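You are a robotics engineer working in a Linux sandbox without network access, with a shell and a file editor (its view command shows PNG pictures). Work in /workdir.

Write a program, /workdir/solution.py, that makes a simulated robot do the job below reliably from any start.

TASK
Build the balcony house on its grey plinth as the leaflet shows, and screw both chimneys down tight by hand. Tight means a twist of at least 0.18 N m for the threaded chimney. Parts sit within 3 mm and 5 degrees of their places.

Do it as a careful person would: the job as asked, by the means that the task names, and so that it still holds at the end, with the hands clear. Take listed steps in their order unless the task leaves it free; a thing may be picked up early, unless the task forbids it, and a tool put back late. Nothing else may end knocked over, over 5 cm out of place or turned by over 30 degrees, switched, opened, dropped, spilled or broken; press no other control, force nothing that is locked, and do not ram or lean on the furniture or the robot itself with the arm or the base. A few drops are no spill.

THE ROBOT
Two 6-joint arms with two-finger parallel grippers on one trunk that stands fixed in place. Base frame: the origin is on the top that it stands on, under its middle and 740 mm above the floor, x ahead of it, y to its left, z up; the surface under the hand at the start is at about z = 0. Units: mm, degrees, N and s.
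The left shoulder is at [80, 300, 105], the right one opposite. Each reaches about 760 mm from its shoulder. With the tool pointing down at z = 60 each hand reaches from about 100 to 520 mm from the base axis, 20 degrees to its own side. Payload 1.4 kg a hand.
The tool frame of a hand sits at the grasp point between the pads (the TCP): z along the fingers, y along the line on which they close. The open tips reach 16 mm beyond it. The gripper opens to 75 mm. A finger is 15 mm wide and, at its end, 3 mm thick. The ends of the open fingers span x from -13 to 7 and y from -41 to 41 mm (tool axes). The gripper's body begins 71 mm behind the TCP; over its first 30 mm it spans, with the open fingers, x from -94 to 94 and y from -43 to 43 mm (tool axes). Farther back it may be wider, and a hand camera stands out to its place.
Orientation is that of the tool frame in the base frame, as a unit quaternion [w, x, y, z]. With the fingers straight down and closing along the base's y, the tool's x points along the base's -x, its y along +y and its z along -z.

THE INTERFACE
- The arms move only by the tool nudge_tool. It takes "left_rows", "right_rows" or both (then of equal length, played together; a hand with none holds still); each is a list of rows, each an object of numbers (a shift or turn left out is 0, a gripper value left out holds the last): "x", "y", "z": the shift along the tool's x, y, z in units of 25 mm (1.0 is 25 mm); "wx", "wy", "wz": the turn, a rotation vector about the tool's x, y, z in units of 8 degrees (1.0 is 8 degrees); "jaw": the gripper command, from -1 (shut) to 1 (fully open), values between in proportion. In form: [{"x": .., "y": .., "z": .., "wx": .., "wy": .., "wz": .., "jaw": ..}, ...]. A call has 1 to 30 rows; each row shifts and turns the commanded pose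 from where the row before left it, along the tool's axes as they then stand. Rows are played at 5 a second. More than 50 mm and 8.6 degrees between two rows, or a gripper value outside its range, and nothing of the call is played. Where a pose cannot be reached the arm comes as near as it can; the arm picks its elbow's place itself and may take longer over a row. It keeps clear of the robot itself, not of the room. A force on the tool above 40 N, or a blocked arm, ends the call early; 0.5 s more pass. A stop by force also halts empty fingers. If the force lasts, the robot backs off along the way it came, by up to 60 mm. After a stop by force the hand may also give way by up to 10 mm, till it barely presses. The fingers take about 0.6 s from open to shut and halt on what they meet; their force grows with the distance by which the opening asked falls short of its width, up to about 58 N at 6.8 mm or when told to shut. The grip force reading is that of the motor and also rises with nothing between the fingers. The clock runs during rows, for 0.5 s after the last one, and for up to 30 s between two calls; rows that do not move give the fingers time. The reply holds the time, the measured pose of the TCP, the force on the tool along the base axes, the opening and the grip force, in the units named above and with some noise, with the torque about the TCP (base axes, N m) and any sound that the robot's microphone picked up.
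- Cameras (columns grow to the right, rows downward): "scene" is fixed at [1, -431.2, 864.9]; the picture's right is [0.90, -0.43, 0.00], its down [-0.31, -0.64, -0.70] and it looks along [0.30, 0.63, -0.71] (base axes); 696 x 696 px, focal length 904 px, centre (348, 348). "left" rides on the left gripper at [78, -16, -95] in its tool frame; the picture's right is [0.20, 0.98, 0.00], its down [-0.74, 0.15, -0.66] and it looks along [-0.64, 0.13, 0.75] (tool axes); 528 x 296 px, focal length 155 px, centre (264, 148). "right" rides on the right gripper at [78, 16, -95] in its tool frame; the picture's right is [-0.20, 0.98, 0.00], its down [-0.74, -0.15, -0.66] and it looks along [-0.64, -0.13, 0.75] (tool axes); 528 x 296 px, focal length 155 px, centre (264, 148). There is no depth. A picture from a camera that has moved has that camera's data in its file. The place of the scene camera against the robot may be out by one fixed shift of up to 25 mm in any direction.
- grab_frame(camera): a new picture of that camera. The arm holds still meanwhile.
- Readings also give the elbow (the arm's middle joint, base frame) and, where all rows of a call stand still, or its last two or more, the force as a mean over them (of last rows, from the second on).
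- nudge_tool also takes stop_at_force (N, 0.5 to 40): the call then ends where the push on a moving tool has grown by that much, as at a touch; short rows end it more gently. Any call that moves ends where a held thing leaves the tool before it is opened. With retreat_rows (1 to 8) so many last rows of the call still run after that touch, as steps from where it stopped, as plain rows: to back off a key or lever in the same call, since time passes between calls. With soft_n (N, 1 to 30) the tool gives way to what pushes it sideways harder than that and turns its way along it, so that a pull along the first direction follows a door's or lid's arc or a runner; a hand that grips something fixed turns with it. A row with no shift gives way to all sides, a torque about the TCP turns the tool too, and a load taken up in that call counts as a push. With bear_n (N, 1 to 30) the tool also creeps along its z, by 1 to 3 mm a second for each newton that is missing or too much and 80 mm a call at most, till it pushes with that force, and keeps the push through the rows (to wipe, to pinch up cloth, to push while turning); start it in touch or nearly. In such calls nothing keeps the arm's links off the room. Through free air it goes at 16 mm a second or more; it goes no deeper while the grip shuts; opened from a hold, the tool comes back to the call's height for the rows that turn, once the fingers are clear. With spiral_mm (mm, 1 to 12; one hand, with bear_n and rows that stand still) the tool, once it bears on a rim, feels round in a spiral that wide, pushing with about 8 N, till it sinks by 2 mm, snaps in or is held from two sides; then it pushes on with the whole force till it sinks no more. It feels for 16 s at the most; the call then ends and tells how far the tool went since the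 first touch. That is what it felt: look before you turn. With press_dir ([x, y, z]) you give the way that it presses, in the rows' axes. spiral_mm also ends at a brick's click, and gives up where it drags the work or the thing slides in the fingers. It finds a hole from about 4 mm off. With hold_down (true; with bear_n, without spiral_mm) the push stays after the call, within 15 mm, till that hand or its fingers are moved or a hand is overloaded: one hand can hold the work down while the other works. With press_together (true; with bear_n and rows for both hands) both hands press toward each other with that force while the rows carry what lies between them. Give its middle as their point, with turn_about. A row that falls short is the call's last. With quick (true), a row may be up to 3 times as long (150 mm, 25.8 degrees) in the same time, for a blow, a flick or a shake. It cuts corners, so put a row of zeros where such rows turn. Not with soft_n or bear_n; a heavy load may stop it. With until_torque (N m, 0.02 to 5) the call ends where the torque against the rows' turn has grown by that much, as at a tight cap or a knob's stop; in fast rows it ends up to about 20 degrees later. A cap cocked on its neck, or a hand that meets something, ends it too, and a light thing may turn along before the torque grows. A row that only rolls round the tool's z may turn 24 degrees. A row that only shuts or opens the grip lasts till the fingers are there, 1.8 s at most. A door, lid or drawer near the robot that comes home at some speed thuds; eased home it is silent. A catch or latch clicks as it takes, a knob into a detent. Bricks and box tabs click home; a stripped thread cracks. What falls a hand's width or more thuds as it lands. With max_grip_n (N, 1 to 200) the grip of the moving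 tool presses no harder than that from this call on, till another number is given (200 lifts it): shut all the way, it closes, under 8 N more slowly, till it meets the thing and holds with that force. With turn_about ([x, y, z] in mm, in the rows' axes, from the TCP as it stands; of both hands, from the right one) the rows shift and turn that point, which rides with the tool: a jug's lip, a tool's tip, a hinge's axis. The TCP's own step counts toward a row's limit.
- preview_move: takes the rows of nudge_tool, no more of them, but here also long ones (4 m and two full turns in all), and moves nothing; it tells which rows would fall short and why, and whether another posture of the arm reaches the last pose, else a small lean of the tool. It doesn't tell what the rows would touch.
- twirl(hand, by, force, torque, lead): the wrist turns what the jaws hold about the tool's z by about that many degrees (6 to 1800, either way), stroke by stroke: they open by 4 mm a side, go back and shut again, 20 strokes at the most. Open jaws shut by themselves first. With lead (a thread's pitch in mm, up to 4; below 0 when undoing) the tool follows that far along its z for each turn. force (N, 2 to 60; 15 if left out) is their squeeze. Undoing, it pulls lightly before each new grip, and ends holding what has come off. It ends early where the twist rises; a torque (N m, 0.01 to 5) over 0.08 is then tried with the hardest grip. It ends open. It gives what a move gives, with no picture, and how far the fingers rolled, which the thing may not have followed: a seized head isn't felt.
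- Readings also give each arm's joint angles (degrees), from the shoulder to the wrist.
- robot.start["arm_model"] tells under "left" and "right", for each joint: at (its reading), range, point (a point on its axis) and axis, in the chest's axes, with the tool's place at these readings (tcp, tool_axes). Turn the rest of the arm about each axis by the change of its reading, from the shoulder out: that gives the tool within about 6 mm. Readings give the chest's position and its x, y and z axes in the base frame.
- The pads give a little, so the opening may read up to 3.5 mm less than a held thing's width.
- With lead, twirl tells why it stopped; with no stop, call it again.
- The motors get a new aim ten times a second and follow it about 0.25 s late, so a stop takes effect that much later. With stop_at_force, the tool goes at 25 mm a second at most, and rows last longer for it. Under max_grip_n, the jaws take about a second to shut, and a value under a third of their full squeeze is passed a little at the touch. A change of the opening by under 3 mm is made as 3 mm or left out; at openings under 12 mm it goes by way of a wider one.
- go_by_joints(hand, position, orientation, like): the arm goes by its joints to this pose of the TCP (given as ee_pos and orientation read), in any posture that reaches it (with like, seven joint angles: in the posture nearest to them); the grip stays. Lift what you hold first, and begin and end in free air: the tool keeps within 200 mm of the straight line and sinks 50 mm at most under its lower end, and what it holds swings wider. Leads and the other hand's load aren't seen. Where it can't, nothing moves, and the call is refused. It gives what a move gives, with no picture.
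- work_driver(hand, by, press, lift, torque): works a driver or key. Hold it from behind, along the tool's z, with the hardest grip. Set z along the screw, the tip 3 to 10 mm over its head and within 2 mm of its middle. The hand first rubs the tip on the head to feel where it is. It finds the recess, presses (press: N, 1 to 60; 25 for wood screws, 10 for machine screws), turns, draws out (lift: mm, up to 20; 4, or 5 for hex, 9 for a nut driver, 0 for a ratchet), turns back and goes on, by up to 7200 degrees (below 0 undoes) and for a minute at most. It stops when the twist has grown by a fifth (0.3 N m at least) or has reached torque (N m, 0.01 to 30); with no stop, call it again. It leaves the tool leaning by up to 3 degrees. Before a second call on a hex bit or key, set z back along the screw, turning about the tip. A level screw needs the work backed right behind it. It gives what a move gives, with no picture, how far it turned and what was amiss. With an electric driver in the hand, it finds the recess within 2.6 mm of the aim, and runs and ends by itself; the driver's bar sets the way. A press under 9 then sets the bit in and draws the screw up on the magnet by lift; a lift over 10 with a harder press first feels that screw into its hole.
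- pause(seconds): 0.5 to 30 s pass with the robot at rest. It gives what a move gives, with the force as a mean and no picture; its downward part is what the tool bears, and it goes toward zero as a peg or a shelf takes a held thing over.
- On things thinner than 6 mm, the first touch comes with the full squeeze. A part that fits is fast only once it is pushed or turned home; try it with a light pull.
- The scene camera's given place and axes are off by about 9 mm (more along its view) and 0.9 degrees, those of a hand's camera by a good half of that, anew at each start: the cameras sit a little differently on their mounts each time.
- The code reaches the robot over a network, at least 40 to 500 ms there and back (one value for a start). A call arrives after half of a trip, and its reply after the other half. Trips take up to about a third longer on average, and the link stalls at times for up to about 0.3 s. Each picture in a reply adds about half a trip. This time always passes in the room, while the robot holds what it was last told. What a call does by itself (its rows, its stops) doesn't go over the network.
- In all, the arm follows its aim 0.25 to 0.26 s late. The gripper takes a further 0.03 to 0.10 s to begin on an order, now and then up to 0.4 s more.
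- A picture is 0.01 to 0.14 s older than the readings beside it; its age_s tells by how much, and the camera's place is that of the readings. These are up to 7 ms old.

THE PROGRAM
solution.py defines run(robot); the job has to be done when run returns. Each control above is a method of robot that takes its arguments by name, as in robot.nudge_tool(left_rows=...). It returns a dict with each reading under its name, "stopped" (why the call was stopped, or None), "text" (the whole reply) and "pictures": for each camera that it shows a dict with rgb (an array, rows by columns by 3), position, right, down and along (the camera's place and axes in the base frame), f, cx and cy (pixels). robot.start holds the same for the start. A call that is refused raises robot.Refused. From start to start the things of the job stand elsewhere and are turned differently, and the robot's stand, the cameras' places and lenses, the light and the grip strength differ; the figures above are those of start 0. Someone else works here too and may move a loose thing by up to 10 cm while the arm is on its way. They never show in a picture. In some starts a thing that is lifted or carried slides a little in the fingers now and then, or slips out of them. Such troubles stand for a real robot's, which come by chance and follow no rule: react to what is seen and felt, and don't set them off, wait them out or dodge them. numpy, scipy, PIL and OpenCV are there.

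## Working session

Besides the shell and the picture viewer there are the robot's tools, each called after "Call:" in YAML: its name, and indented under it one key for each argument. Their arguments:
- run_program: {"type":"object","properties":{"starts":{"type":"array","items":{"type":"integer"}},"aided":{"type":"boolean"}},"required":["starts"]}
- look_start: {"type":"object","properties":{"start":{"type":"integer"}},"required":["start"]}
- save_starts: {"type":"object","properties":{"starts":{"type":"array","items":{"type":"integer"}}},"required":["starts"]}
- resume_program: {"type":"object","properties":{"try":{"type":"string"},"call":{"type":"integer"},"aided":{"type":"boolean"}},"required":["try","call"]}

Start 0 reads:
clock: 0.0
left_ee_pos: [397.8, 295.2, 120.7]
left_orientation: [-0.002, 0.0, 1.0, -0.003]
left_force: [-0.4, 0.2, 0.1]
left_wrist_torque: [0.01, 0.02, 0.01]
left_gripper_width: 75.0
left_grip_force: 0.0
left_joint angles: [0.6, 24.9, 0.0, 75.2, 80.2, 89.6, 0.5]
left_elbow: [191.1, 299.1, 345.1]
right_ee_pos: [397.1, -295.8, 123.6]
right_orientation: [-0.008, 0.001, 1.0, 0.003]
right_force: [0.1, -0.5, 0.3]
right_wrist_torque: [0.02, -0.03, 0.0]
right_gripper_width: 75.0
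right_grip_force: 0.0
right_joint angles: [0.5, 25.5, 0.0, 73.7, 81.7, 89.7, 0.6]
right_elbow: [193.9, -299.1, 343.1]
chest position: [0.1, -0.1, 105.0]
chest axes: [[1.0, 0.0, 0.0], [0.0, 1.0, 0.0], [0.0, 0.0, 1.0]]
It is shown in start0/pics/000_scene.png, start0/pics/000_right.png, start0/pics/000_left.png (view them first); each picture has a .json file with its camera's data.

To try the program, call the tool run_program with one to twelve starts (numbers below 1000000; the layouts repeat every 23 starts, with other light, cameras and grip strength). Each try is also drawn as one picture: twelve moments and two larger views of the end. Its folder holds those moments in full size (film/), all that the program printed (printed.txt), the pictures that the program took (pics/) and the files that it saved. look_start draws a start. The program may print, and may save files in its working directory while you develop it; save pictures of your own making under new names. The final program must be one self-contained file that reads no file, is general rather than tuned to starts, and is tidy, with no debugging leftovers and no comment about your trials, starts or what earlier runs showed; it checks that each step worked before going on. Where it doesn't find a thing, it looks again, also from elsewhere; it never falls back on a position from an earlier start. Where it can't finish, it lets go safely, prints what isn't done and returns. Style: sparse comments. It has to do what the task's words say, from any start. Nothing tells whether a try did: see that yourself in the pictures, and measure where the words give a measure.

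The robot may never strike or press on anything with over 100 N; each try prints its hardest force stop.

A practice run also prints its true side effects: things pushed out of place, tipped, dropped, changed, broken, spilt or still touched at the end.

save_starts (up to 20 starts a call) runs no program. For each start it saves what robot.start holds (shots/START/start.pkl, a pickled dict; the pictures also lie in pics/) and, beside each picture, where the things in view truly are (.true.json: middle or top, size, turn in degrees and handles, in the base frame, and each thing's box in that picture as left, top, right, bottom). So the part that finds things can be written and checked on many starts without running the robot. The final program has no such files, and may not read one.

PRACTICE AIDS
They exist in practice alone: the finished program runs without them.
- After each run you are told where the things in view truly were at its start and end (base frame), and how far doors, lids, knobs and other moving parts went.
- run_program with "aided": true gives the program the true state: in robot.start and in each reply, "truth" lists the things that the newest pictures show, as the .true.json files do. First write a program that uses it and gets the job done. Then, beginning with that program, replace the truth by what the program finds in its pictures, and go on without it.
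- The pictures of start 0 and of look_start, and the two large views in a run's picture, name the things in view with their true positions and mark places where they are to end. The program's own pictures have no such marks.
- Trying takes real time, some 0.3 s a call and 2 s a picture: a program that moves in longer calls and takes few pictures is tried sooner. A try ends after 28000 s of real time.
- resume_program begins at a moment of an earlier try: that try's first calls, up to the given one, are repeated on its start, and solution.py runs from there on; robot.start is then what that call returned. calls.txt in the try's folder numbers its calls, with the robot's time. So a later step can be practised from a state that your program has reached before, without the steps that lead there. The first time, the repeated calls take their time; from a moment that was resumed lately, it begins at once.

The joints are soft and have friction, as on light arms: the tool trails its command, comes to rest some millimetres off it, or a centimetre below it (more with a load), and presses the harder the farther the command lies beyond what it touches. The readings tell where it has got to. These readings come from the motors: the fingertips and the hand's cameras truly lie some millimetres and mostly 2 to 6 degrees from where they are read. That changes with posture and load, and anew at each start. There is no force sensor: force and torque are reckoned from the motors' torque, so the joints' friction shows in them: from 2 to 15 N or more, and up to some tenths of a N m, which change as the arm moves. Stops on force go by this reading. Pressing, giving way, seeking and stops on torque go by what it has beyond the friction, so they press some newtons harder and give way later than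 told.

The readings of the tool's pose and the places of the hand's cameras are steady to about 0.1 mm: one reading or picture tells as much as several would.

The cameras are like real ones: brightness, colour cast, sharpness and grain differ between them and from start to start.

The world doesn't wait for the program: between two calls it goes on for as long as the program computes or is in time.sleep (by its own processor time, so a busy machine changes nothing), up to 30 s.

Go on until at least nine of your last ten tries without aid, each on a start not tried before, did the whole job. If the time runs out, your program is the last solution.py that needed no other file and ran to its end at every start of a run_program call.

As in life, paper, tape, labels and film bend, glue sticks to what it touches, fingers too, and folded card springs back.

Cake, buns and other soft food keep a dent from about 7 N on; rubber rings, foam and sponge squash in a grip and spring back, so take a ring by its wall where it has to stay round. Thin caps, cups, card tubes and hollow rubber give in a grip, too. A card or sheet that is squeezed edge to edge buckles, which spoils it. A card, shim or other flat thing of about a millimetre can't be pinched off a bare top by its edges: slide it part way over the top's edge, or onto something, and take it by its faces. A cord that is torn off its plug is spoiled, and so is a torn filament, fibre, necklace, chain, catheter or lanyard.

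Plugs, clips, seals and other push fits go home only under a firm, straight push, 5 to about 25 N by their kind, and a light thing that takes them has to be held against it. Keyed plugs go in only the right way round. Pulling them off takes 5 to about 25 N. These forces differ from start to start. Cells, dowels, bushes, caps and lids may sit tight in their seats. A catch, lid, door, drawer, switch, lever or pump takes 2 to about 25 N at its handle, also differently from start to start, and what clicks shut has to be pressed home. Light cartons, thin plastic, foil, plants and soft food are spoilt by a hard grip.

```bash
cd /workdir; ls -laR . | head -50; cat start0/pics/*.json; nproc; free -g; python3 -V
```

```text
.:
total 16
drwxr-xr-x  4 agent agent 4096 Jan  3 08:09 .
drwxr-xr-x 22 root  root  4096 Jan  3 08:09 ..
drwxr-xr-x  2 agent agent 4096 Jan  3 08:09 pics
drwxr-xr-x  3 agent agent 4096 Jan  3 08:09 start0

./pics:
total 8
drwxr-xr-x 2 agent agent 4096 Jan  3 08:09 .
drwxr-xr-x 4 agent agent 4096 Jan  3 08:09 ..

./start0:
total 12
drwxr-xr-x 3 agent agent 4096 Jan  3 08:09 .
drwxr-xr-x 4 agent agent 4096 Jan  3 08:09 ..
drwxr-xr-x 2 agent agent 4096 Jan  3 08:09 pics

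./start0/pics:
total 1188
drwxr-xr-x 2 agent agent   4096 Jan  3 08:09 .
drwxr-xr-x 3 agent agent   4096 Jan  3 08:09 ..
-rw-r--r-- 1 agent agent    195 Jan  1  1970 000_left.json
-rw-r--r-- 1 agent agent 219817 Jan  1  1970 000_left.png
-rw-r--r-- 1 agent agent    197 Jan  1  1970 000_right.json
-rw-r--r-- 1 agent agent 234711 Jan  1  1970 000_right.png
-rw-r--r-- 1 agent agent    193 Jan  1  1970 000_scene.json
-rw-r--r-- 1 agent agent 736240 Jan  1  1970 000_scene.png
{"position": [320.9, 280.1, 215.3], "right": [-0.2013, 0.9796, -0.0046], "down": [0.7411, 0.1553, 0.6532], "along": [0.6405, 0.128, -0.7571], "f": 154.6, "cx": 264.0, "cy": 148.0, "age_s": 0.089}{"position": [321.5, -279.7, 220.8], "right": [0.2066, 0.9785, 0.0031], "down": [0.7485, -0.1602, 0.6436], "along": [0.6302, -0.1306, -0.7654], "f": 154.6, "cx": 264.0, "cy": 148.0, "age_s": 0.094}{"position": [1.0, -431.2, 864.9], "right": [0.9016, -0.4325, 0.0], "down": [-0.3086, -0.6434, -0.7006], "along": [0.303, 0.6317, -0.7136], "f": 903.8, "cx": 348.0, "cy": 348.0, "age_s": 0.077}2
               total        used        free      shared  buff/cache   available
Mem:               3           0           3           0           0           3
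Swap:              0           0           0
Python 3.13.15
```

View /workdir/start0/pics/000_scene.png

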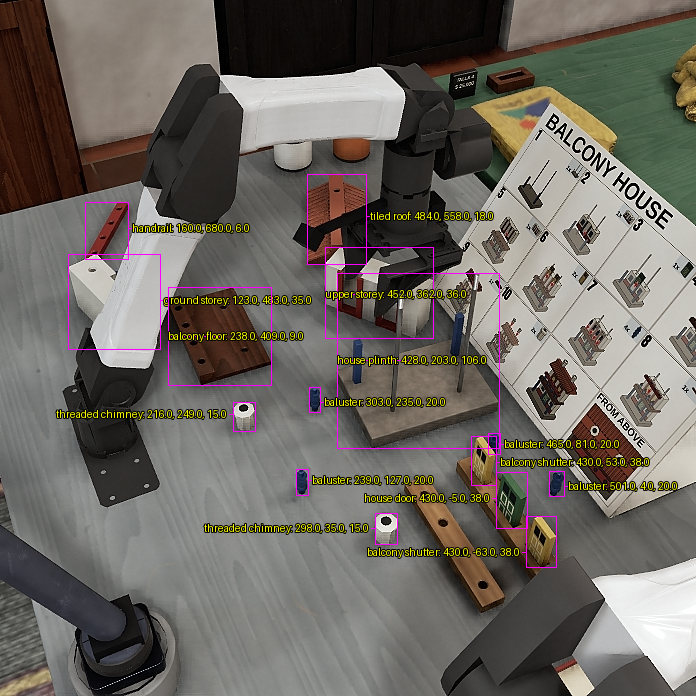

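View /workdir/start0/pics/000_right.png

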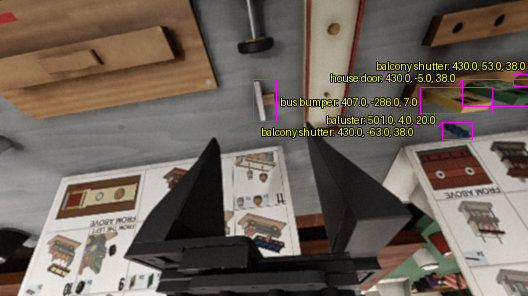

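View /workdir/start0/pics/000_left.png

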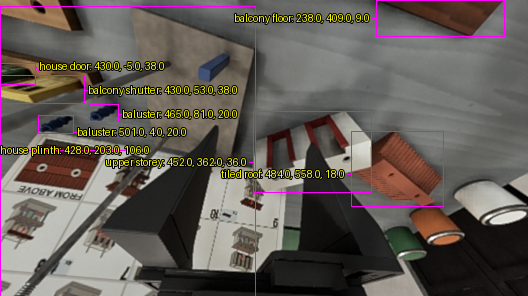

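Call:
save_starts:
  starts: [0,1,2,3,4,5,6,7,8,9,10,11,12,13,14,15,16,17,18,19]

```text
shots/0: start.pkl, pics/000_scene.true.json, pics/000_right.true.json, pics/000_left.true.json
shots/1: start.pkl, pics/000_scene.true.json, pics/000_right.true.json, pics/000_left.true.json
shots/2: start.pkl, pics/000_scene.true.json, pics/000_right.true.json, pics/000_left.true.json
shots/3: start.pkl, pics/000_scene.true.json, pics/000_right.true.json, pics/000_left.true.json
shots/4: start.pkl, pics/000_scene.true.json, pics/000_right.true.json, pics/000_left.true.json
shots/5: start.pkl, pics/000_scene.true.json, pics/000_right.true.json, pics/000_left.true.json
shots/6: start.pkl, pics/000_scene.true.json, pics/000_right.true.json, pics/000_left.true.json
shots/7: start.pkl, pics/000_scene.true.json, pics/000_right.true.json, pics/000_left.true.json
shots/8: start.pkl, pics/000_scene.true.json, pics/000_right.true.json, pics/000_left.true.json
shots/9: start.pkl, pics/000_scene.true.json, pics/000_right.true.json, pics/000_left.true.json
shots/10: start.pkl, pics/000_scene.true.json, pics/000_right.true.json, pics/000_left.true.json
shots/11: start.pkl, pics/000_scene.true.json, pics/000_right.true.json, pics/000_left.true.json
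shots/12: start.pkl, pics/000_scene.true.json, pics/000_right.true.json, pics/000_left.true.json
shots/13: start.pkl, pics/000_scene.true.json, pics/000_right.true.json, pics/000_left.true.json
shots/14: start.pkl, pics/000_scene.true.json, pics/000_right.true.json, pics/000_left.true.json
shots/15: start.pkl, pics/000_scene.true.json, pics/000_right.true.json, pics/000_left.true.json
shots/16: start.pkl, pics/000_scene.true.json, pics/000_right.true.json, pics/000_left.true.json
shots/17: start.pkl, pics/000_scene.true.json, pics/000_right.true.json, pics/000_left.true.json
shots/18: start.pkl, pics/000_scene.true.json, pics/000_right.true.json, pics/000_left.true.json
shots/19: start.pkl, pics/000_scene.true.json, pics/000_right.true.json, pics/000_left.true.json
```

Call:
save_starts:
  starts: [20,21,22,23,24,25]

```text
shots/20: start.pkl, pics/000_scene.true.json, pics/000_right.true.json, pics/000_left.true.json
shots/21: start.pkl, pics/000_scene.true.json, pics/000_right.true.json, pics/000_left.true.json
shots/22: start.pkl, pics/000_scene.true.json, pics/000_right.true.json, pics/000_left.true.json
shots/23: start.pkl, pics/000_scene.true.json, pics/000_right.true.json, pics/000_left.true.json
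shots/24: start.pkl, pics/000_scene.true.json, pics/000_right.true.json, pics/000_left.true.json
shots/25: start.pkl, pics/000_scene.true.json, pics/000_right.true.json, pics/000_left.true.json
```

```bash
cd /workdir; ls -la shots/0 shots/0/pics; cat shots/0/pics/000_scene.true.json; echo; cat shots/0/pics/000_right.true.json; echo; python3 -c "
import pickle
s=pickle.load(open('shots/0/start.pkl','rb'))
for k,v in s.items():
    if k=='pictures':
        for c,p in v.items(): print(c,{a:(b.shape if a=='rgb' else b) for a,b in p.items()})
    else: print(k,v)
"; pip list 2>/dev/null; which gcc g++ cc
```

```text
shots/0:
total 2352
drwxr-xr-x  3 agent agent    4096 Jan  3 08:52 .
drwxr-xr-x 28 agent agent    4096 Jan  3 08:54 ..
drwxr-xr-x  2 agent agent    4096 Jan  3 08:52 pics
-rw-r--r--  1 agent agent 2395640 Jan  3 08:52 start.pkl

shots/0/pics:
total 1180
drwxr-xr-x 2 agent agent   4096 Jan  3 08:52 .
drwxr-xr-x 3 agent agent   4096 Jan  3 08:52 ..
-rw-r--r-- 1 agent agent    195 Jan  1  1970 000_left.json
-rw-r--r-- 1 agent agent 212834 Jan  1  1970 000_left.png
-rw-r--r-- 1 agent agent   2438 Jan  1  1970 000_left.true.json
-rw-r--r-- 1 agent agent    197 Jan  1  1970 000_right.json
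-rw-r--r-- 1 agent agent 233990 Jan  1  1970 000_right.png
-rw-r--r-- 1 agent agent   2365 Jan  1  1970 000_right.true.json
-rw-r--r-- 1 agent agent    193 Jan  1  1970 000_scene.json
-rw-r--r-- 1 agent agent 722343 Jan  1  1970 000_scene.png
-rw-r--r-- 1 agent agent   2658 Jan  1  1970 000_scene.true.json
{"time_s": 0.0, "things": [{"name": "house plinth", "centre": [428.0, 203.0, 106.0], "size": [170.0, 120.0, 212.0], "yaw": 176.0, "tilt": 0, "foot_top_z": [0.0, 213.0], "box": [337, 273, 499, 448]}, {"name": "ground storey", "centre": [123.0, 483.0, 35.0], "size": [140.0, 46.0, 70.0], "yaw": 105.0, "tilt": 0, "foot_top_z": [0.0, 70.0], "box": [68, 254, 160, 349]}, {"name": "balcony floor", "centre": [238.0, 409.0, 9.0], "size": [156.0, 95.0, 18.0], "yaw": -92.0, "tilt": 0, "foot_top_z": [0.0, 18.0], "box": [168, 287, 271, 385]}, {"name": "upper storey", "centre": [452.0, 362.0, 36.0], "size": [140.0, 46.0, 72.0], "yaw": -54.0, "tilt": 0, "foot_top_z": [0.0, 72.0], "box": [325, 247, 433, 338]}, {"name": "tiled roof", "centre": [484.0, 558.0, 18.0], "size": [176.0, 92.0, 36.0], "yaw": -113.0, "tilt": 0, "foot_top_z": [0.0, 36.0], "box": [307, 174, 366, 264]}, {"name": "house door", "centre": [430.0, -5.0, 38.0], "size": [36.0, 8.0, 63.0], "yaw": -90.0, "tilt": 0, "foot_top_z": [6.0, 69.0], "box": [496, 472, 527, 528]}, {"name": "balcony shutter", "centre": [430.0, 53.0, 38.0], "size": [28.0, 8.0, 63.0], "yaw": -90.0, "tilt": 0, "foot_top_z": [6.0, 69.0], "box": [471, 436, 496, 485]}, {"name": "balcony shutter", "centre": [430.0, -63.0, 38.0], "size": [28.0, 8.0, 63.0], "yaw": -90.0, "tilt": 0, "foot_top_z": [6.0, 69.0], "box": [526, 516, 556, 567]}, {"name": "baluster", "centre": [303.0, 235.0, 20.0], "size": [13.0, 13.0, 40.0], "yaw": -113.0, "tilt": 0, "foot_top_z": [0.0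, 40.0], "box": [309, 387, 320, 412]}, {"name": "baluster", "centre": [239.0, 127.0, 20.0], "size": [13.0, 13.0, 40.0], "yaw": -104.0, "tilt": 0, "foot_top_z": [0.0, 40.0], "box": [296, 469, 308, 495]}, {"name": "baluster", "centre": [501.0, 4.0, 20.0], "size": [13.0, 13.0, 40.0], "yaw": 94.0, "tilt": 0, "foot_top_z": [0.0, 40.0], "box": [549, 471, 564, 496]}, {"name": "baluster", "centre": [465.0, 81.0, 20.0], "size": [13.0, 13.0, 40.0], "yaw": -96.0, "tilt": 0, "foot_top_z": [0.0, 40.0], "box": [488, 433, 500, 454]}, {"name": "handrail", "centre": [160.0, 680.0, 6.0], "size": [140.0, 16.0, 11.0], "yaw": -125.0, "tilt": 0, "foot_top_z": [0.0, 11.0], "box": [85, 202, 128, 259]}, {"name": "threaded chimney", "centre": [216.0, 249.0, 15.0], "size": [26.0, 26.0, 30.0], "yaw": 14.0, "tilt": 0, "foot_top_z": [0.0, 30.0], "box": [233, 402, 255, 431]}, {"name": "threaded chimney", "centre": [298.0, 35.0, 15.0], "size": [26.0, 26.0, 30.0], "yaw": -2.0, "tilt": 0, "foot_top_z": [0.0, 30.0], "box": [375, 513, 397, 544]}, {"name": "bus bumper", "centre": [407.0, -286.0, 7.0], "size": [26.0, 56.0, 14.0], "yaw": -90.0, "tilt": 0, "foot_top_z": [0.0, 14.0]}]}
{"time_s": 0.0, "things": [{"name": "house plinth", "centre": [428.0, 203.0, 106.0], "size": [170.0, 120.0, 212.0], "yaw": 176.0, "tilt": 0, "foot_top_z": [0.0, 213.0]}, {"name": "ground storey", "centre": [123.0, 483.0, 35.0], "size": [140.0, 46.0, 70.0], "yaw": 105.0, "tilt": 0, "foot_top_z": [0.0, 70.0]}, {"name": "balcony floor", "centre": [238.0, 409.0, 9.0], "size": [156.0, 95.0, 18.0], "yaw": -92.0, "tilt": 0, "foot_top_z": [0.0, 18.0]}, {"name": "upper storey", "centre": [452.0, 362.0, 36.0], "size": [140.0, 46.0, 72.0], "yaw": -54.0, "tilt": 0, "foot_top_z": [0.0, 72.0]}, {"name": "tiled roof", "centre": [484.0, 558.0, 18.0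], "size": [176.0, 92.0, 36.0], "yaw": -113.0, "tilt": 0, "foot_top_z": [0.0, 36.0]}, {"name": "house door", "centre": [430.0, -5.0, 38.0], "size": [36.0, 8.0, 63.0], "yaw": -90.0, "tilt": 0, "foot_top_z": [6.0, 69.0], "box": [462, 79, 528, 106]}, {"name": "balcony shutter", "centre": [430.0, 53.0, 38.0], "size": [28.0, 8.0, 63.0], "yaw": -90.0, "tilt": 0, "foot_top_z": [6.0, 69.0], "box": [513, 74, 528, 86]}, {"name": "balcony shutter", "centre": [430.0, -63.0, 38.0], "size": [28.0, 8.0, 63.0], "yaw": -90.0, "tilt": 0, "foot_top_z": [6.0, 69.0], "box": [420, 87, 492, 113]}, {"name": "baluster", "centre": [303.0, 235.0, 20.0], "size": [13.0, 13.0, 40.0], "yaw": -113.0, "tilt": 0, "foot_top_z": [0.0, 40.0]}, {"name": "baluster", "centre": [239.0, 127.0, 20.0], "size": [13.0, 13.0, 40.0], "yaw": -104.0, "tilt": 0, "foot_top_z": [0.0, 40.0]}, {"name": "baluster", "centre": [501.0, 4.0, 20.0], "size": [13.0, 13.0, 40.0], "yaw": 94.0, "tilt": 0, "foot_top_z": [0.0, 40.0], "box": [442, 122, 472, 139]}, {"name": "baluster", "centre": [465.0, 81.0, 20.0], "size": [13.0, 13.0, 40.0], "yaw": -96.0, "tilt": 0, "foot_top_z": [0.0, 40.0]}, {"name": "handrail", "centre": [160.0, 680.0, 6.0], "size": [140.0, 16.0, 11.0], "yaw": -125.0, "tilt": 0, "foot_top_z": [0.0, 11.0]}, {"name": "threaded chimney", "centre": [216.0, 249.0, 15.0], "size": [26.0, 26.0, 30.0], "yaw": 14.0, "tilt": 0, "foot_top_z": [0.0, 30.0]}, {"name": "threaded chimney", "centre": [298.0, 35.0, 15.0], "size": [26.0, 26.0, 30.0], "yaw": -2.0, "tilt": 0, "foot_top_z": [0.0, 30.0]}, {"name": "bus bumper", "centre": [407.0, -286.0, 7.0], "size": [26.0, 56.0, 14.0], "yaw": -90.0, "tilt": 0, "foot_top_z": [0.0, 14.0], "box": [253, 79, 276, 121]}]}
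stopped None
text clock: 0.0
left_ee_pos: [397.8, 295.2, 120.7]
left_orientation: [-0.002, 0.0, 1.0, -0.003]
left_force: [-0.4, 0.2, 0.1]
left_wrist_torque: [0.01, 0.02, 0.01]
left_gripper_width: 75.0
left_grip_force: 0.0
left_joint angles: [0.6, 24.9, 0.0, 75.2, 80.2, 89.6, 0.5]
left_elbow: [191.1, 299.1, 345.1]
right_ee_pos: [397.1, -295.8, 123.6]
right_orientation: [-0.008, 0.001, 1.0, 0.003]
right_force: [0.1, -0.5, 0.3]
right_wrist_torque: [0.02, -0.03, 0.0]
right_gripper_width: 75.0
right_grip_force: 0.0
right_joint angles: [0.5, 25.5, 0.0, 73.7, 81.7, 89.7, 0.6]
right_elbow: [193.9, -299.1, 343.1]
chest position: [0.1, -0.1, 105.0]
chest axes: [[1.0, 0.0, 0.0], [0.0, 1.0, 0.0], [0.0, 0.0, 1.0]]
clock 0.0
left_ee_pos [397.8, 295.2, 120.7]
left_orientation [-0.002, 0.0, 1.0, -0.003]
left_force [-0.4, 0.2, 0.1]
left_wrist_torque [0.01, 0.02, 0.01]
left_gripper_width 75.0
left_grip_force 0.0
left_joint angles [0.6, 24.9, 0.0, 75.2, 80.2, 89.6, 0.5]
left_elbow [191.1, 299.1, 345.1]
right_ee_pos [397.1, -295.8, 123.6]
right_orientation [-0.008, 0.001, 1.0, 0.003]
right_force [0.1, -0.5, 0.3]
right_wrist_torque [0.02, -0.03, 0.0]
right_gripper_width 75.0
right_grip_force 0.0
right_joint angles [0.5, 25.5, 0.0, 73.7, 81.7, 89.7, 0.6]
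right_elbow [193.9, -299.1, 343.1]
chest position [0.1, -0.1, 105.0]
chest axes [[1.0, 0.0, 0.0], [0.0, 1.0, 0.0], [0.0, 0.0, 1.0]]
scene {'position': array([   1. , -431.2,  864.9]), 'right': array([ 0.9016, -0.4325,  0.    ]), 'down': array([-0.3086, -0.6434, -0.7006]), 'along': array([ 0.303 ,  0.6317, -0.7136]), 'f': 903.8, 'cx': 348.0, 'cy': 348.0, 'age_s': 0.077, 'rgb': (696, 696, 3)}
right {'position': array([ 321.5, -279.7,  220.8]), 'right': array([0.2066, 0.9785, 0.0031]), 'down': array([ 0.7485, -0.1602,  0.6436]), 'along': array([ 0.6302, -0.1306, -0.7654]), 'f': 154.6, 'cx': 264.0, 'cy': 148.0, 'age_s': 0.094, 'rgb': (296, 528, 3)}
left {'position': array([320.9, 280.1, 215.3]), 'right': array([-0.2013,  0.9796, -0.0046]), 'down': array([0.7411, 0.1553, 0.6532]), 'along': array([ 0.6405,  0.128 , -0.7571]), 'f': 154.6, 'cx': 264.0, 'cy': 148.0, 'age_s': 0.089, 'rgb': (296, 528, 3)}
arm_model {'left': {'at': [0.56, 24.87, 0.0, 75.18, 80.17, 89.62, 0.54], 'range': [[-148.0, 173.0], [-88.0, 118.0], [0.0, 0.0], [2.0, 175.0], [-88.0, 88.0], [2.0, 178.0], [-118.0, 118.0]], 'point': [[60.0, 300.0, -40.9], [80.0, 299.8, 0.0], [80.0, 299.8, 0.0], [191.0, 298.7, 239.6], [442.7, 296.2, 255.9], [481.9, 295.8, 181.7], [442.3, 296.0, 146.6]], 'axis': [[0.0, 0.0, -1.0], [0.0099, 1.0, 0.0], [0.0, 0.0, 0.0], [0.0099, 1.0, 0.0], [0.0099, 1.0, 0.0], [0.9999, -0.0099, -0.0038], [0.0039, 0.0065, 1.0]], 'slides': [False, False, False, False, False, False, False], 'tcp': [397.8, 295.2, 15.7], 'tool_axes': [[-1.0, 0.0005, 0.0039], [0.0004, 1.0, -0.0065], [-0.0039, -0.0065, -1.0]]}, 'right': {'at': [0.47, 25.49, 0.0, 73.73, 81.72, 89.69, 0.62], 'range': [[-148.0, 173.0], [-88.0, 118.0], [0.0, 0.0], [2.0, 175.0], [-88.0, 88.0], [2.0, 178.0], [-118.0, 118.0]], 'point': [[60.0, -300.0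, -40.9], [80.0, -299.8, 0.0], [80.0, -299.8, 0.0], [193.6, -298.9, 238.3], [445.1, -296.8, 258.3], [483.3, -296.5, 183.6], [443.3, -296.7, 149.0]], 'axis': [[0.0, 0.0, 1.0], [-0.0082, 1.0, 0.0], [0.0, 0.0, 0.0], [-0.0082, 1.0, 0.0], [-0.0082, 1.0, 0.0], [-0.9998, -0.0082, 0.0165], [-0.0165, 0.0053, -0.9999]], 'slides': [False, False, False, False, False, False, False], 'tcp': [397.1, -295.8, 18.7], 'tool_axes': [[-0.9999, 0.0026, 0.0166], [0.0027, 1.0, 0.0053], [-0.0165, 0.0053, -0.9999]]}}which: no gcc in (/usr/local/sbin:/usr/local/bin:/usr/sbin:/usr/bin:/sbin:/bin)
which: no g++ in (/usr/local/sbin:/usr/local/bin:/usr/sbin:/usr/bin:/sbin:/bin)
which: no cc in (/usr/local/sbin:/usr/local/bin:/usr/sbin:/usr/bin:/sbin:/bin)
```

View /workdir/shots/0/pics/000_scene.png

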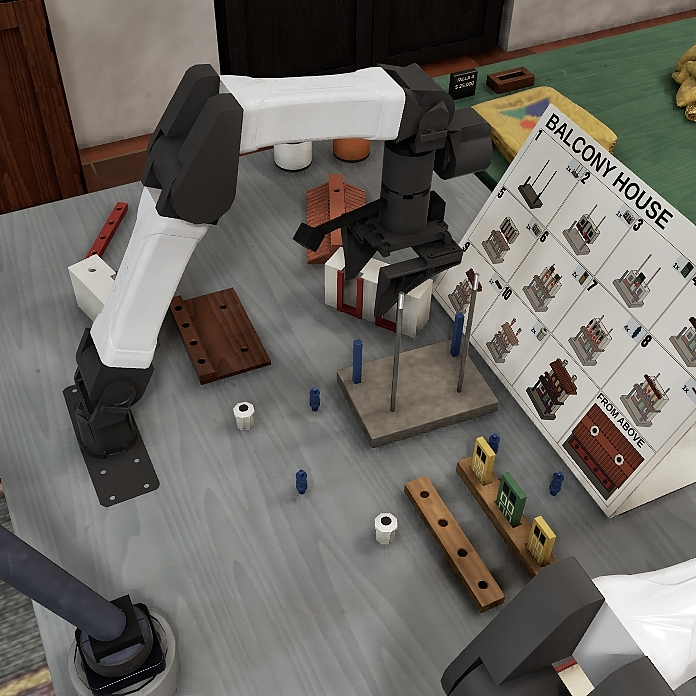

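```bash
cd /workdir; mkdir -p v; python3 -c "
from PIL import Image
for k in range(0,24,6):
    im=Image.new('RGB',(696*3,696*2))
    for i in range(6):
        im.paste(Image.open(f'shots/{k+i}/pics/000_scene.png'),(696*(i%3),696*(i//3)))
    im.save(f'v/m{k}.png')
"
python3 -c "
import json
for s in range(26):
    t=json.load(open(f'shots/{s}/pics/000_scene.true.json'))['things']
    c=json.load(open(f'shots/{s}/pics/000_scene.json'))
    print(s,c['position'],c['along'],c['f'])
    print('   ',' '.join(f\"{x['name'].split()[-1][:5] if 'storey' not in x['name'] else x['name'][:3]}({x['centre'][0]:.0f},{x['centre'][1]:.0f},{x['centre'][2]:.0f};{x['yaw']:.0f})\" for x in t))
"; python3 -c "
import numpy,scipy,cv2,PIL; print(numpy.__version__,scipy.__version__,cv2.__version__,PIL.__version__)"; ls /usr/local/lib/python3.13/site-packages
```

```text
0 [1.0, -431.2, 864.9] [0.303, 0.6317, -0.7136] 903.8
    plint(428,203,106;176) gro(123,483,35;105) floor(238,409,9;-92) upp(452,362,36;-54) roof(484,558,18;-113) door(430,-5,38;-90) shutt(430,53,38;-90) shutt(430,-63,38;-90) balus(303,235,20;-113) balus(239,127,20;-104) balus(501,4,20;94) balus(465,81,20;-96) handr(160,680,6;-125) chimn(216,249,15;14) chimn(298,35,15;-2) bumpe(407,-286,7;-90)
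1 [-186.0, 417.4, 636.4] [0.6173, -0.5375, -0.5744] 734.3
    plint(384,-216,106;-91) gro(114,-7,35;96) floor(348,7,9;-92) upp(498,-169,36;-94) roof(513,127,18;30) door(430,-405,38;-90) shutt(430,-347,38;-90) shutt(430,-463,38;-90) balus(557,-494,20;163) balus(497,-320,20;-62) balus(271,-176,20;-49) balus(605,-444,20;168) handr(338,185,6;119) chimn(244,-223,15;150) chimn(285,-363,15;92) tin(490,345,31;-90)
2 [-71.1, -309.0, 781.5] [0.4854, 0.5473, -0.6818] 844.8
    plint(363,122,106;-91) gro(254,496,35;-111) floor(210,302,9;161) upp(617,406,36;-43) roof(409,497,18;-71) door(430,-105,38;-90) shutt(430,-47,38;-90) shutt(430,-163,38;-90) balus(510,141,20;120) balus(378,294,20;1) balus(379,11,20;159) balus(318,11,20;-10) handr(467,245,6;-98) chimn(225,13,15;13) chimn(216,85,15;-97) roof(380,-305,13;0)
3 [75.9, 491.8, 874.4] [0.1913, -0.547, -0.815] 741.1
    plint(365,-190,106;2) gro(171,199,35;72) floor(268,33,9;18) upp(479,11,36;-97) roof(373,252,18;-73) door(430,-405,38;-90) shutt(430,-347,38;-90) shutt(430,-463,38;-90) balus(299,-288,20;-50) balus(314,-343,20;97) balus(509,-256,20;107) balus(534,-494,20;97) handr(418,-13,6;-90) chimn(170,-194,15;-61) chimn(221,-168,15;-138) tin(490,345,31;-90)
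4 [-10.0, 495.5, 756.9] [0.3134, -0.6091, -0.7285] 765.6
    plint(412,-196,106;-105) gro(182,181,35;90) floor(296,1,9;-93) upp(470,23,36;-88) roof(364,216,18;-112) door(430,-405,38;-90) shutt(430,-347,38;-90) shutt(430,-463,38;-90) balus(277,-355,20;152) balus(258,-182,20;43) balus(319,-390,6;-90) balus(228,-251,20;45) handr(416,24,6;88) chimn(161,-108,15;101) chimn(218,-349,15;-124) tin(490,345,31;-90)
5 [-359.7, -610.1, 989.6] [0.56, 0.5533, -0.6167] 956.1
    plint(399,206,106;-90) gro(177,405,35;67) floor(348,408,9;168) upp(291,575,36;108) roof(400,605,18;-90) door(430,-5,38;-90) shutt(430,53,38;-90) shutt(430,-63,38;-90) balus(478,345,20;-97) balus(485,85,20;100) balus(251,52,20;115) balus(268,171,20;40) handr(504,606,6;-92) chimn(181,117,15;76) chimn(292,95,15;17) bumpe(407,-286,7;-90)
6 [-103.4, -458.1, 761.0] [0.3906, 0.6957, -0.6028] 869.7
    plint(408,184,106;-88) gro(156,621,35;-44) floor(297,469,9;-96) upp(487,542,36;-100) roof(343,670,18;114) door(430,-5,38;-90) shutt(430,53,38;-90) shutt(430,-63,38;-90) balus(172,196,20;-152) balus(204,169,20;-171) balus(508,54,20;-107) balus(502,111,20;-91) handr(473,361,6;-69) chimn(257,317,15;-136) chimn(313,99,15;-3) bumpe(407,-286,7;-90)
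7 [-246.3, 524.2, 1208.4] [0.3694, -0.4486, -0.8138] 956.1
    plint(378,-181,106;27) gro(237,196,35;60) floor(318,7,9;-90) upp(497,75,36;-177) roof(379,269,18;86) door(430,-405,38;-90) shutt(430,-347,38;-90) shutt(430,-463,38;-90) balus(481,-514,20;-62) balus(225,-283,20;-136) balus(473,-359,20;-126) balus(556,-498,20;82) handr(162,-131,6;-78) chimn(239,-149,15;-106) chimn(284,-338,15;-21) tin(490,345,31;-90)
8 [-167.4, -346.0, 773.4] [0.4743, 0.5593, -0.6799] 895.4
    plint(412,193,106;-103) gro(275,684,35;70) floor(193,438,9;67) upp(433,419,36;-94) roof(546,519,18;-101) door(430,-5,38;-90) shutt(430,53,38;-90) shutt(430,-63,38;-90) balus(306,-124,20;-75) balus(292,190,20;43) balus(294,90,20;-150) balus(241,30,20;-111) handr(211,207,6;77) chimn(137,309,15;75) chimn(282,145,15;173) bumpe(407,-286,7;-90)
9 [-60.4, -366.4, 847.3] [0.381, 0.567, -0.7303] 956.1
    plint(432,205,106;175) gro(178,442,35;101) floor(300,446,9;-93) upp(463,364,36;-99) roof(479,576,18;-89) door(430,-5,38;-90) shutt(430,53,38;-90) shutt(430,-63,38;-90) balus(411,-122,20;-103) balus(307,32,20;-19) balus(233,18,20;158) balus(173,172,20;-125) handr(385,389,6;-90) chimn(146,224,15;81) chimn(222,132,15;-35) bumpe(407,-286,7;-90)
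10 [-113.6, -299.3, 845.0] [0.4521, 0.4711, -0.7574] 864.8
    plint(433,87,106;-79) gro(215,427,35;139) floor(244,265,9;29) upp(456,315,36;-31) roof(397,534,18;-3) door(430,-105,38;-90) shutt(430,-47,38;-90) shutt(430,-163,38;-90) balus(509,-34,20;157) balus(209,56,20;54) balus(174,61,20;11) balus(504,-79,20;1) handr(492,428,6;155) chimn(243,124,15;44) chimn(289,71,15;106) roof(380,-305,13;0)
11 [95.6, -372.6, 861.3] [0.2893, 0.5995, -0.7462] 948.8
    plint(395,221,106;-94) gro(298,590,35;-19) floor(213,417,9;-128) upp(454,362,36;6) roof(526,562,18;-157) door(430,-5,38;-90) shutt(430,53,38;-90) shutt(430,-63,38;-90) balus(532,-83,20;-13) balus(511,153,20;-146) balus(392,103,20;26) balus(314,84,20;88) handr(228,129,6;96) chimn(295,269,15;133) chimn(290,185,15;-165) bumpe(407,-286,7;-90)
12 [-9.3, 500.6, 839.5] [0.2161, -0.5934, -0.7754] 715.8
    plint(373,-220,106;-88) gro(566,175,35;128) floor(271,-16,9;-161) upp(491,-31,36;-84) roof(290,248,18;-166) door(430,-405,38;-90) shutt(430,-347,38;-90) shutt(430,-463,38;-90) balus(492,-286,20;61) balus(159,-432,20;138) balus(508,-249,20;-81) balus(247,-154,20;119) handr(398,-39,6;-94) chimn(242,-235,15;30) chimn(232,-363,15;-90) tin(490,345,31;-90)
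13 [-74.8, 428.5, 750.2] [0.4061, -0.5505, -0.7294] 706.3
    plint(412,-198,106;57) gro(142,91,35;-96) floor(283,15,9;30) upp(542,107,36;-20) roof(326,234,18;-86) door(430,-405,38;-90) shutt(430,-347,38;-90) shutt(430,-463,38;-90) balus(418,-499,20;15) balus(282,-262,20;-77) balus(235,-399,20;28) balus(260,-332,20;66) handr(426,4,6;-80) chimn(160,-216,15;9) chimn(238,-287,15;13) tin(490,345,31;-90)
14 [-621.1, -669.0, 1348.8] [0.5187, 0.5188, -0.6795] 956.1
    plint(368,197,106;-93) gro(201,561,35;173) floor(274,391,9;135) upp(461,388,36;-82) roof(410,606,18;98) door(430,-5,38;-90) shutt(430,53,38;-90) shutt(430,-63,38;-90) balus(351,-123,20;25) balus(228,17,20;-69) balus(234,91,20;-5) balus(482,195,20;133) handr(395,400,6;-91) chimn(186,160,15;-41) chimn(253,129,15;164) bumpe(407,-286,7;-90)
15 [-150.9, 440.1, 636.5] [0.5358, -0.5912, -0.6028] 829.1
    plint(338,-190,106;-94) gro(114,-45,35;85) floor(312,5,9;-90) upp(470,8,36;-99) roof(401,199,18;-128) door(430,-405,38;-90) shutt(430,-347,38;-90) shutt(430,-463,38;-90) balus(167,-341,20;-171) balus(488,-267,20;-130) balus(235,-200,20;101) balus(490,-235,20;-168) handr(398,12,6;-85) chimn(180,-161,15;-97) chimn(188,-258,15;87) tin(490,345,31;-90)
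16 [-85.8, -935.5, 951.6] [0.3713, 0.668, -0.6449] 956.1
    plint(423,-189,106;11) gro(250,163,35;5) floor(195,9,9;-62) upp(581,168,36;-96) roof(256,286,18;6) door(430,-405,38;-90) shutt(430,-347,38;-90) shutt(430,-463,38;-90) balus(504,-323,20;152) balus(310,-303,20;42) balus(278,-139,20;172) balus(496,-470,20;22) handr(233,-208,6;171) chimn(163,-286,15;88) tin(490,345,31;-90) tin(590,330,31;-90)
17 [-24.0, 41.3, 1342.4] [0.288, 0.0561, -0.956] 884.6
    plint(385,102,106;-92) gro(271,468,35;158) floor(307,310,9;-93) upp(471,292,36;-90) roof(593,463,18;164) door(430,-105,38;-90) shutt(430,-47,38;-90) shutt(430,-163,38;-90) balus(498,-207,20;-130) balus(278,138,20;19) balus(491,112,20;45) balus(473,-4,20;87) handr(396,290,6;84) chimn(160,89,15;148) chimn(191,25,15;91) roof(380,-305,13;0)
18 [-160.3, -396.8, 732.5] [0.4582, 0.5664, -0.685] 780.0
    plint(353,82,106;-71) gro(180,473,35;131) floor(313,306,9;18) upp(513,414,36;27) roof(359,522,18;77) door(430,-105,38;-90) shutt(430,-47,38;-90) shutt(430,-163,38;-90) balus(341,212,20;-137) balus(205,167,20;-24) balus(243,47,20;88) balus(253,-158,20;-77) handr(486,241,6;-90) chimn(198,96,15;52) chimn(148,85,15;82) roof(380,-305,13;0)
19 [-75.8, 550.4, 1143.8] [0.3198, -0.4651, -0.8255] 949.6
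    plint(445,-217,106;-108) gro(273,269,35;137) floor(266,-21,9;-97) upp(479,-11,36;70) roof(525,189,18;152) door(430,-405,38;-90) shutt(430,-347,38;-90) shutt(430,-463,38;-90) balus(224,-509,20;-92) balus(308,-326,20;136) balus(394,-520,20;128) balus(512,-397,20;162) handr(374,3,6;-84) chimn(276,-185,15;98) chimn(242,-371,15;-32) bonne(222,-605,14;-90)
20 [26.9, -376.1, 863.3] [0.2672, 0.5979, -0.7557] 870.9
    plint(402,219,106;-93) gro(279,659,35;-66) floor(216,393,9;98) upp(418,444,36;27) roof(531,576,18;3) door(430,-5,38;-90) shutt(430,53,38;-90) shutt(430,-63,38;-90) balus(273,182,20;-117) balus(235,161,20;-60) balus(272,75,20;136) balus(502,-38,20;71) handr(500,222,6;82) chimn(297,266,15;-108) chimn(248,20,15;105) bumpe(407,-286,7;-90)
21 [-105.9, -341.7, 775.6] [0.4728, 0.5873, -0.6569] 861.6
    plint(413,201,106;-176) gro(199,516,35;80) floor(376,398,9;-87) upp(547,550,36;112) roof(391,596,18;111) door(430,-5,38;-90) shutt(430,53,38;-90) shutt(430,-63,38;-90) balus(293,12,20;-14) balus(482,82,20;43) balus(349,-130,20;-22) balus(455,-109,20;-92) handr(169,228,6;86) chimn(289,289,15;-142) chimn(245,195,15;-22) bumpe(407,-286,7;-90)
22 [43.8, -335.4, 891.6] [0.2621, 0.5059, -0.8218] 779.0
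    plint(425,123,106;16) gro(89,445,35;130) floor(314,325,9;-86) upp(426,319,36;-107) roof(368,531,18;-90) door(430,-105,38;-90) shutt(430,-47,38;-90) shutt(430,-163,38;-90) balus(309,-164,20;96) balus(275,69,20;-6) balus(492,-78,20;-165) balus(513,-145,20;-69) handr(453,-2,6;-7) chimn(216,144,15;125) chimn(285,206,15;13) roof(380,-305,13;0)
23 [35.3, -427.3, 881.7] [0.2631, 0.624, -0.7359] 895.2
    plint(428,203,106;176) gro(123,483,35;105) floor(238,409,9;-92) upp(452,362,36;-54) roof(484,558,18;-113) door(430,-5,38;-90) shutt(430,53,38;-90) shutt(430,-63,38;-90) balus(303,235,20;-113) balus(239,127,20;-104) balus(501,4,20;94) balus(465,81,20;-96) handr(160,680,6;-125) chimn(216,249,15;14) chimn(298,35,15;-2) bumpe(407,-286,7;-90)
24 [-23.4, 234.3, 900.6] [0.38, -0.3835, -0.8418] 828.6
    plint(384,-216,106;-91) gro(114,-7,35;96) floor(348,7,9;-92) upp(498,-169,36;-94) roof(513,127,18;30) door(430,-405,38;-90) shutt(430,-347,38;-90) shutt(430,-463,38;-90) balus(557,-494,20;163) balus(497,-320,20;-62) balus(271,-176,20;-49) balus(605,-444,20;168) handr(338,185,6;119) chimn(244,-223,15;150) chimn(285,-363,15;92) tin(490,345,31;-90)
25 [-126.3, -361.4, 685.4] [0.5414, 0.6004, -0.5886] 843.0
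    plint(363,122,106;-91) gro(254,496,35;-111) floor(210,302,9;161) upp(617,406,36;-43) roof(409,497,18;-71) door(430,-105,38;-90) shutt(430,-47,38;-90) shutt(430,-163,38;-90) balus(510,141,20;120) balus(378,294,20;1) balus(379,11,20;159) balus(318,11,20;-10) handr(467,245,6;-98) chimn(225,13,15;13) chimn(216,85,15;-97) roof(380,-305,13;0)
```

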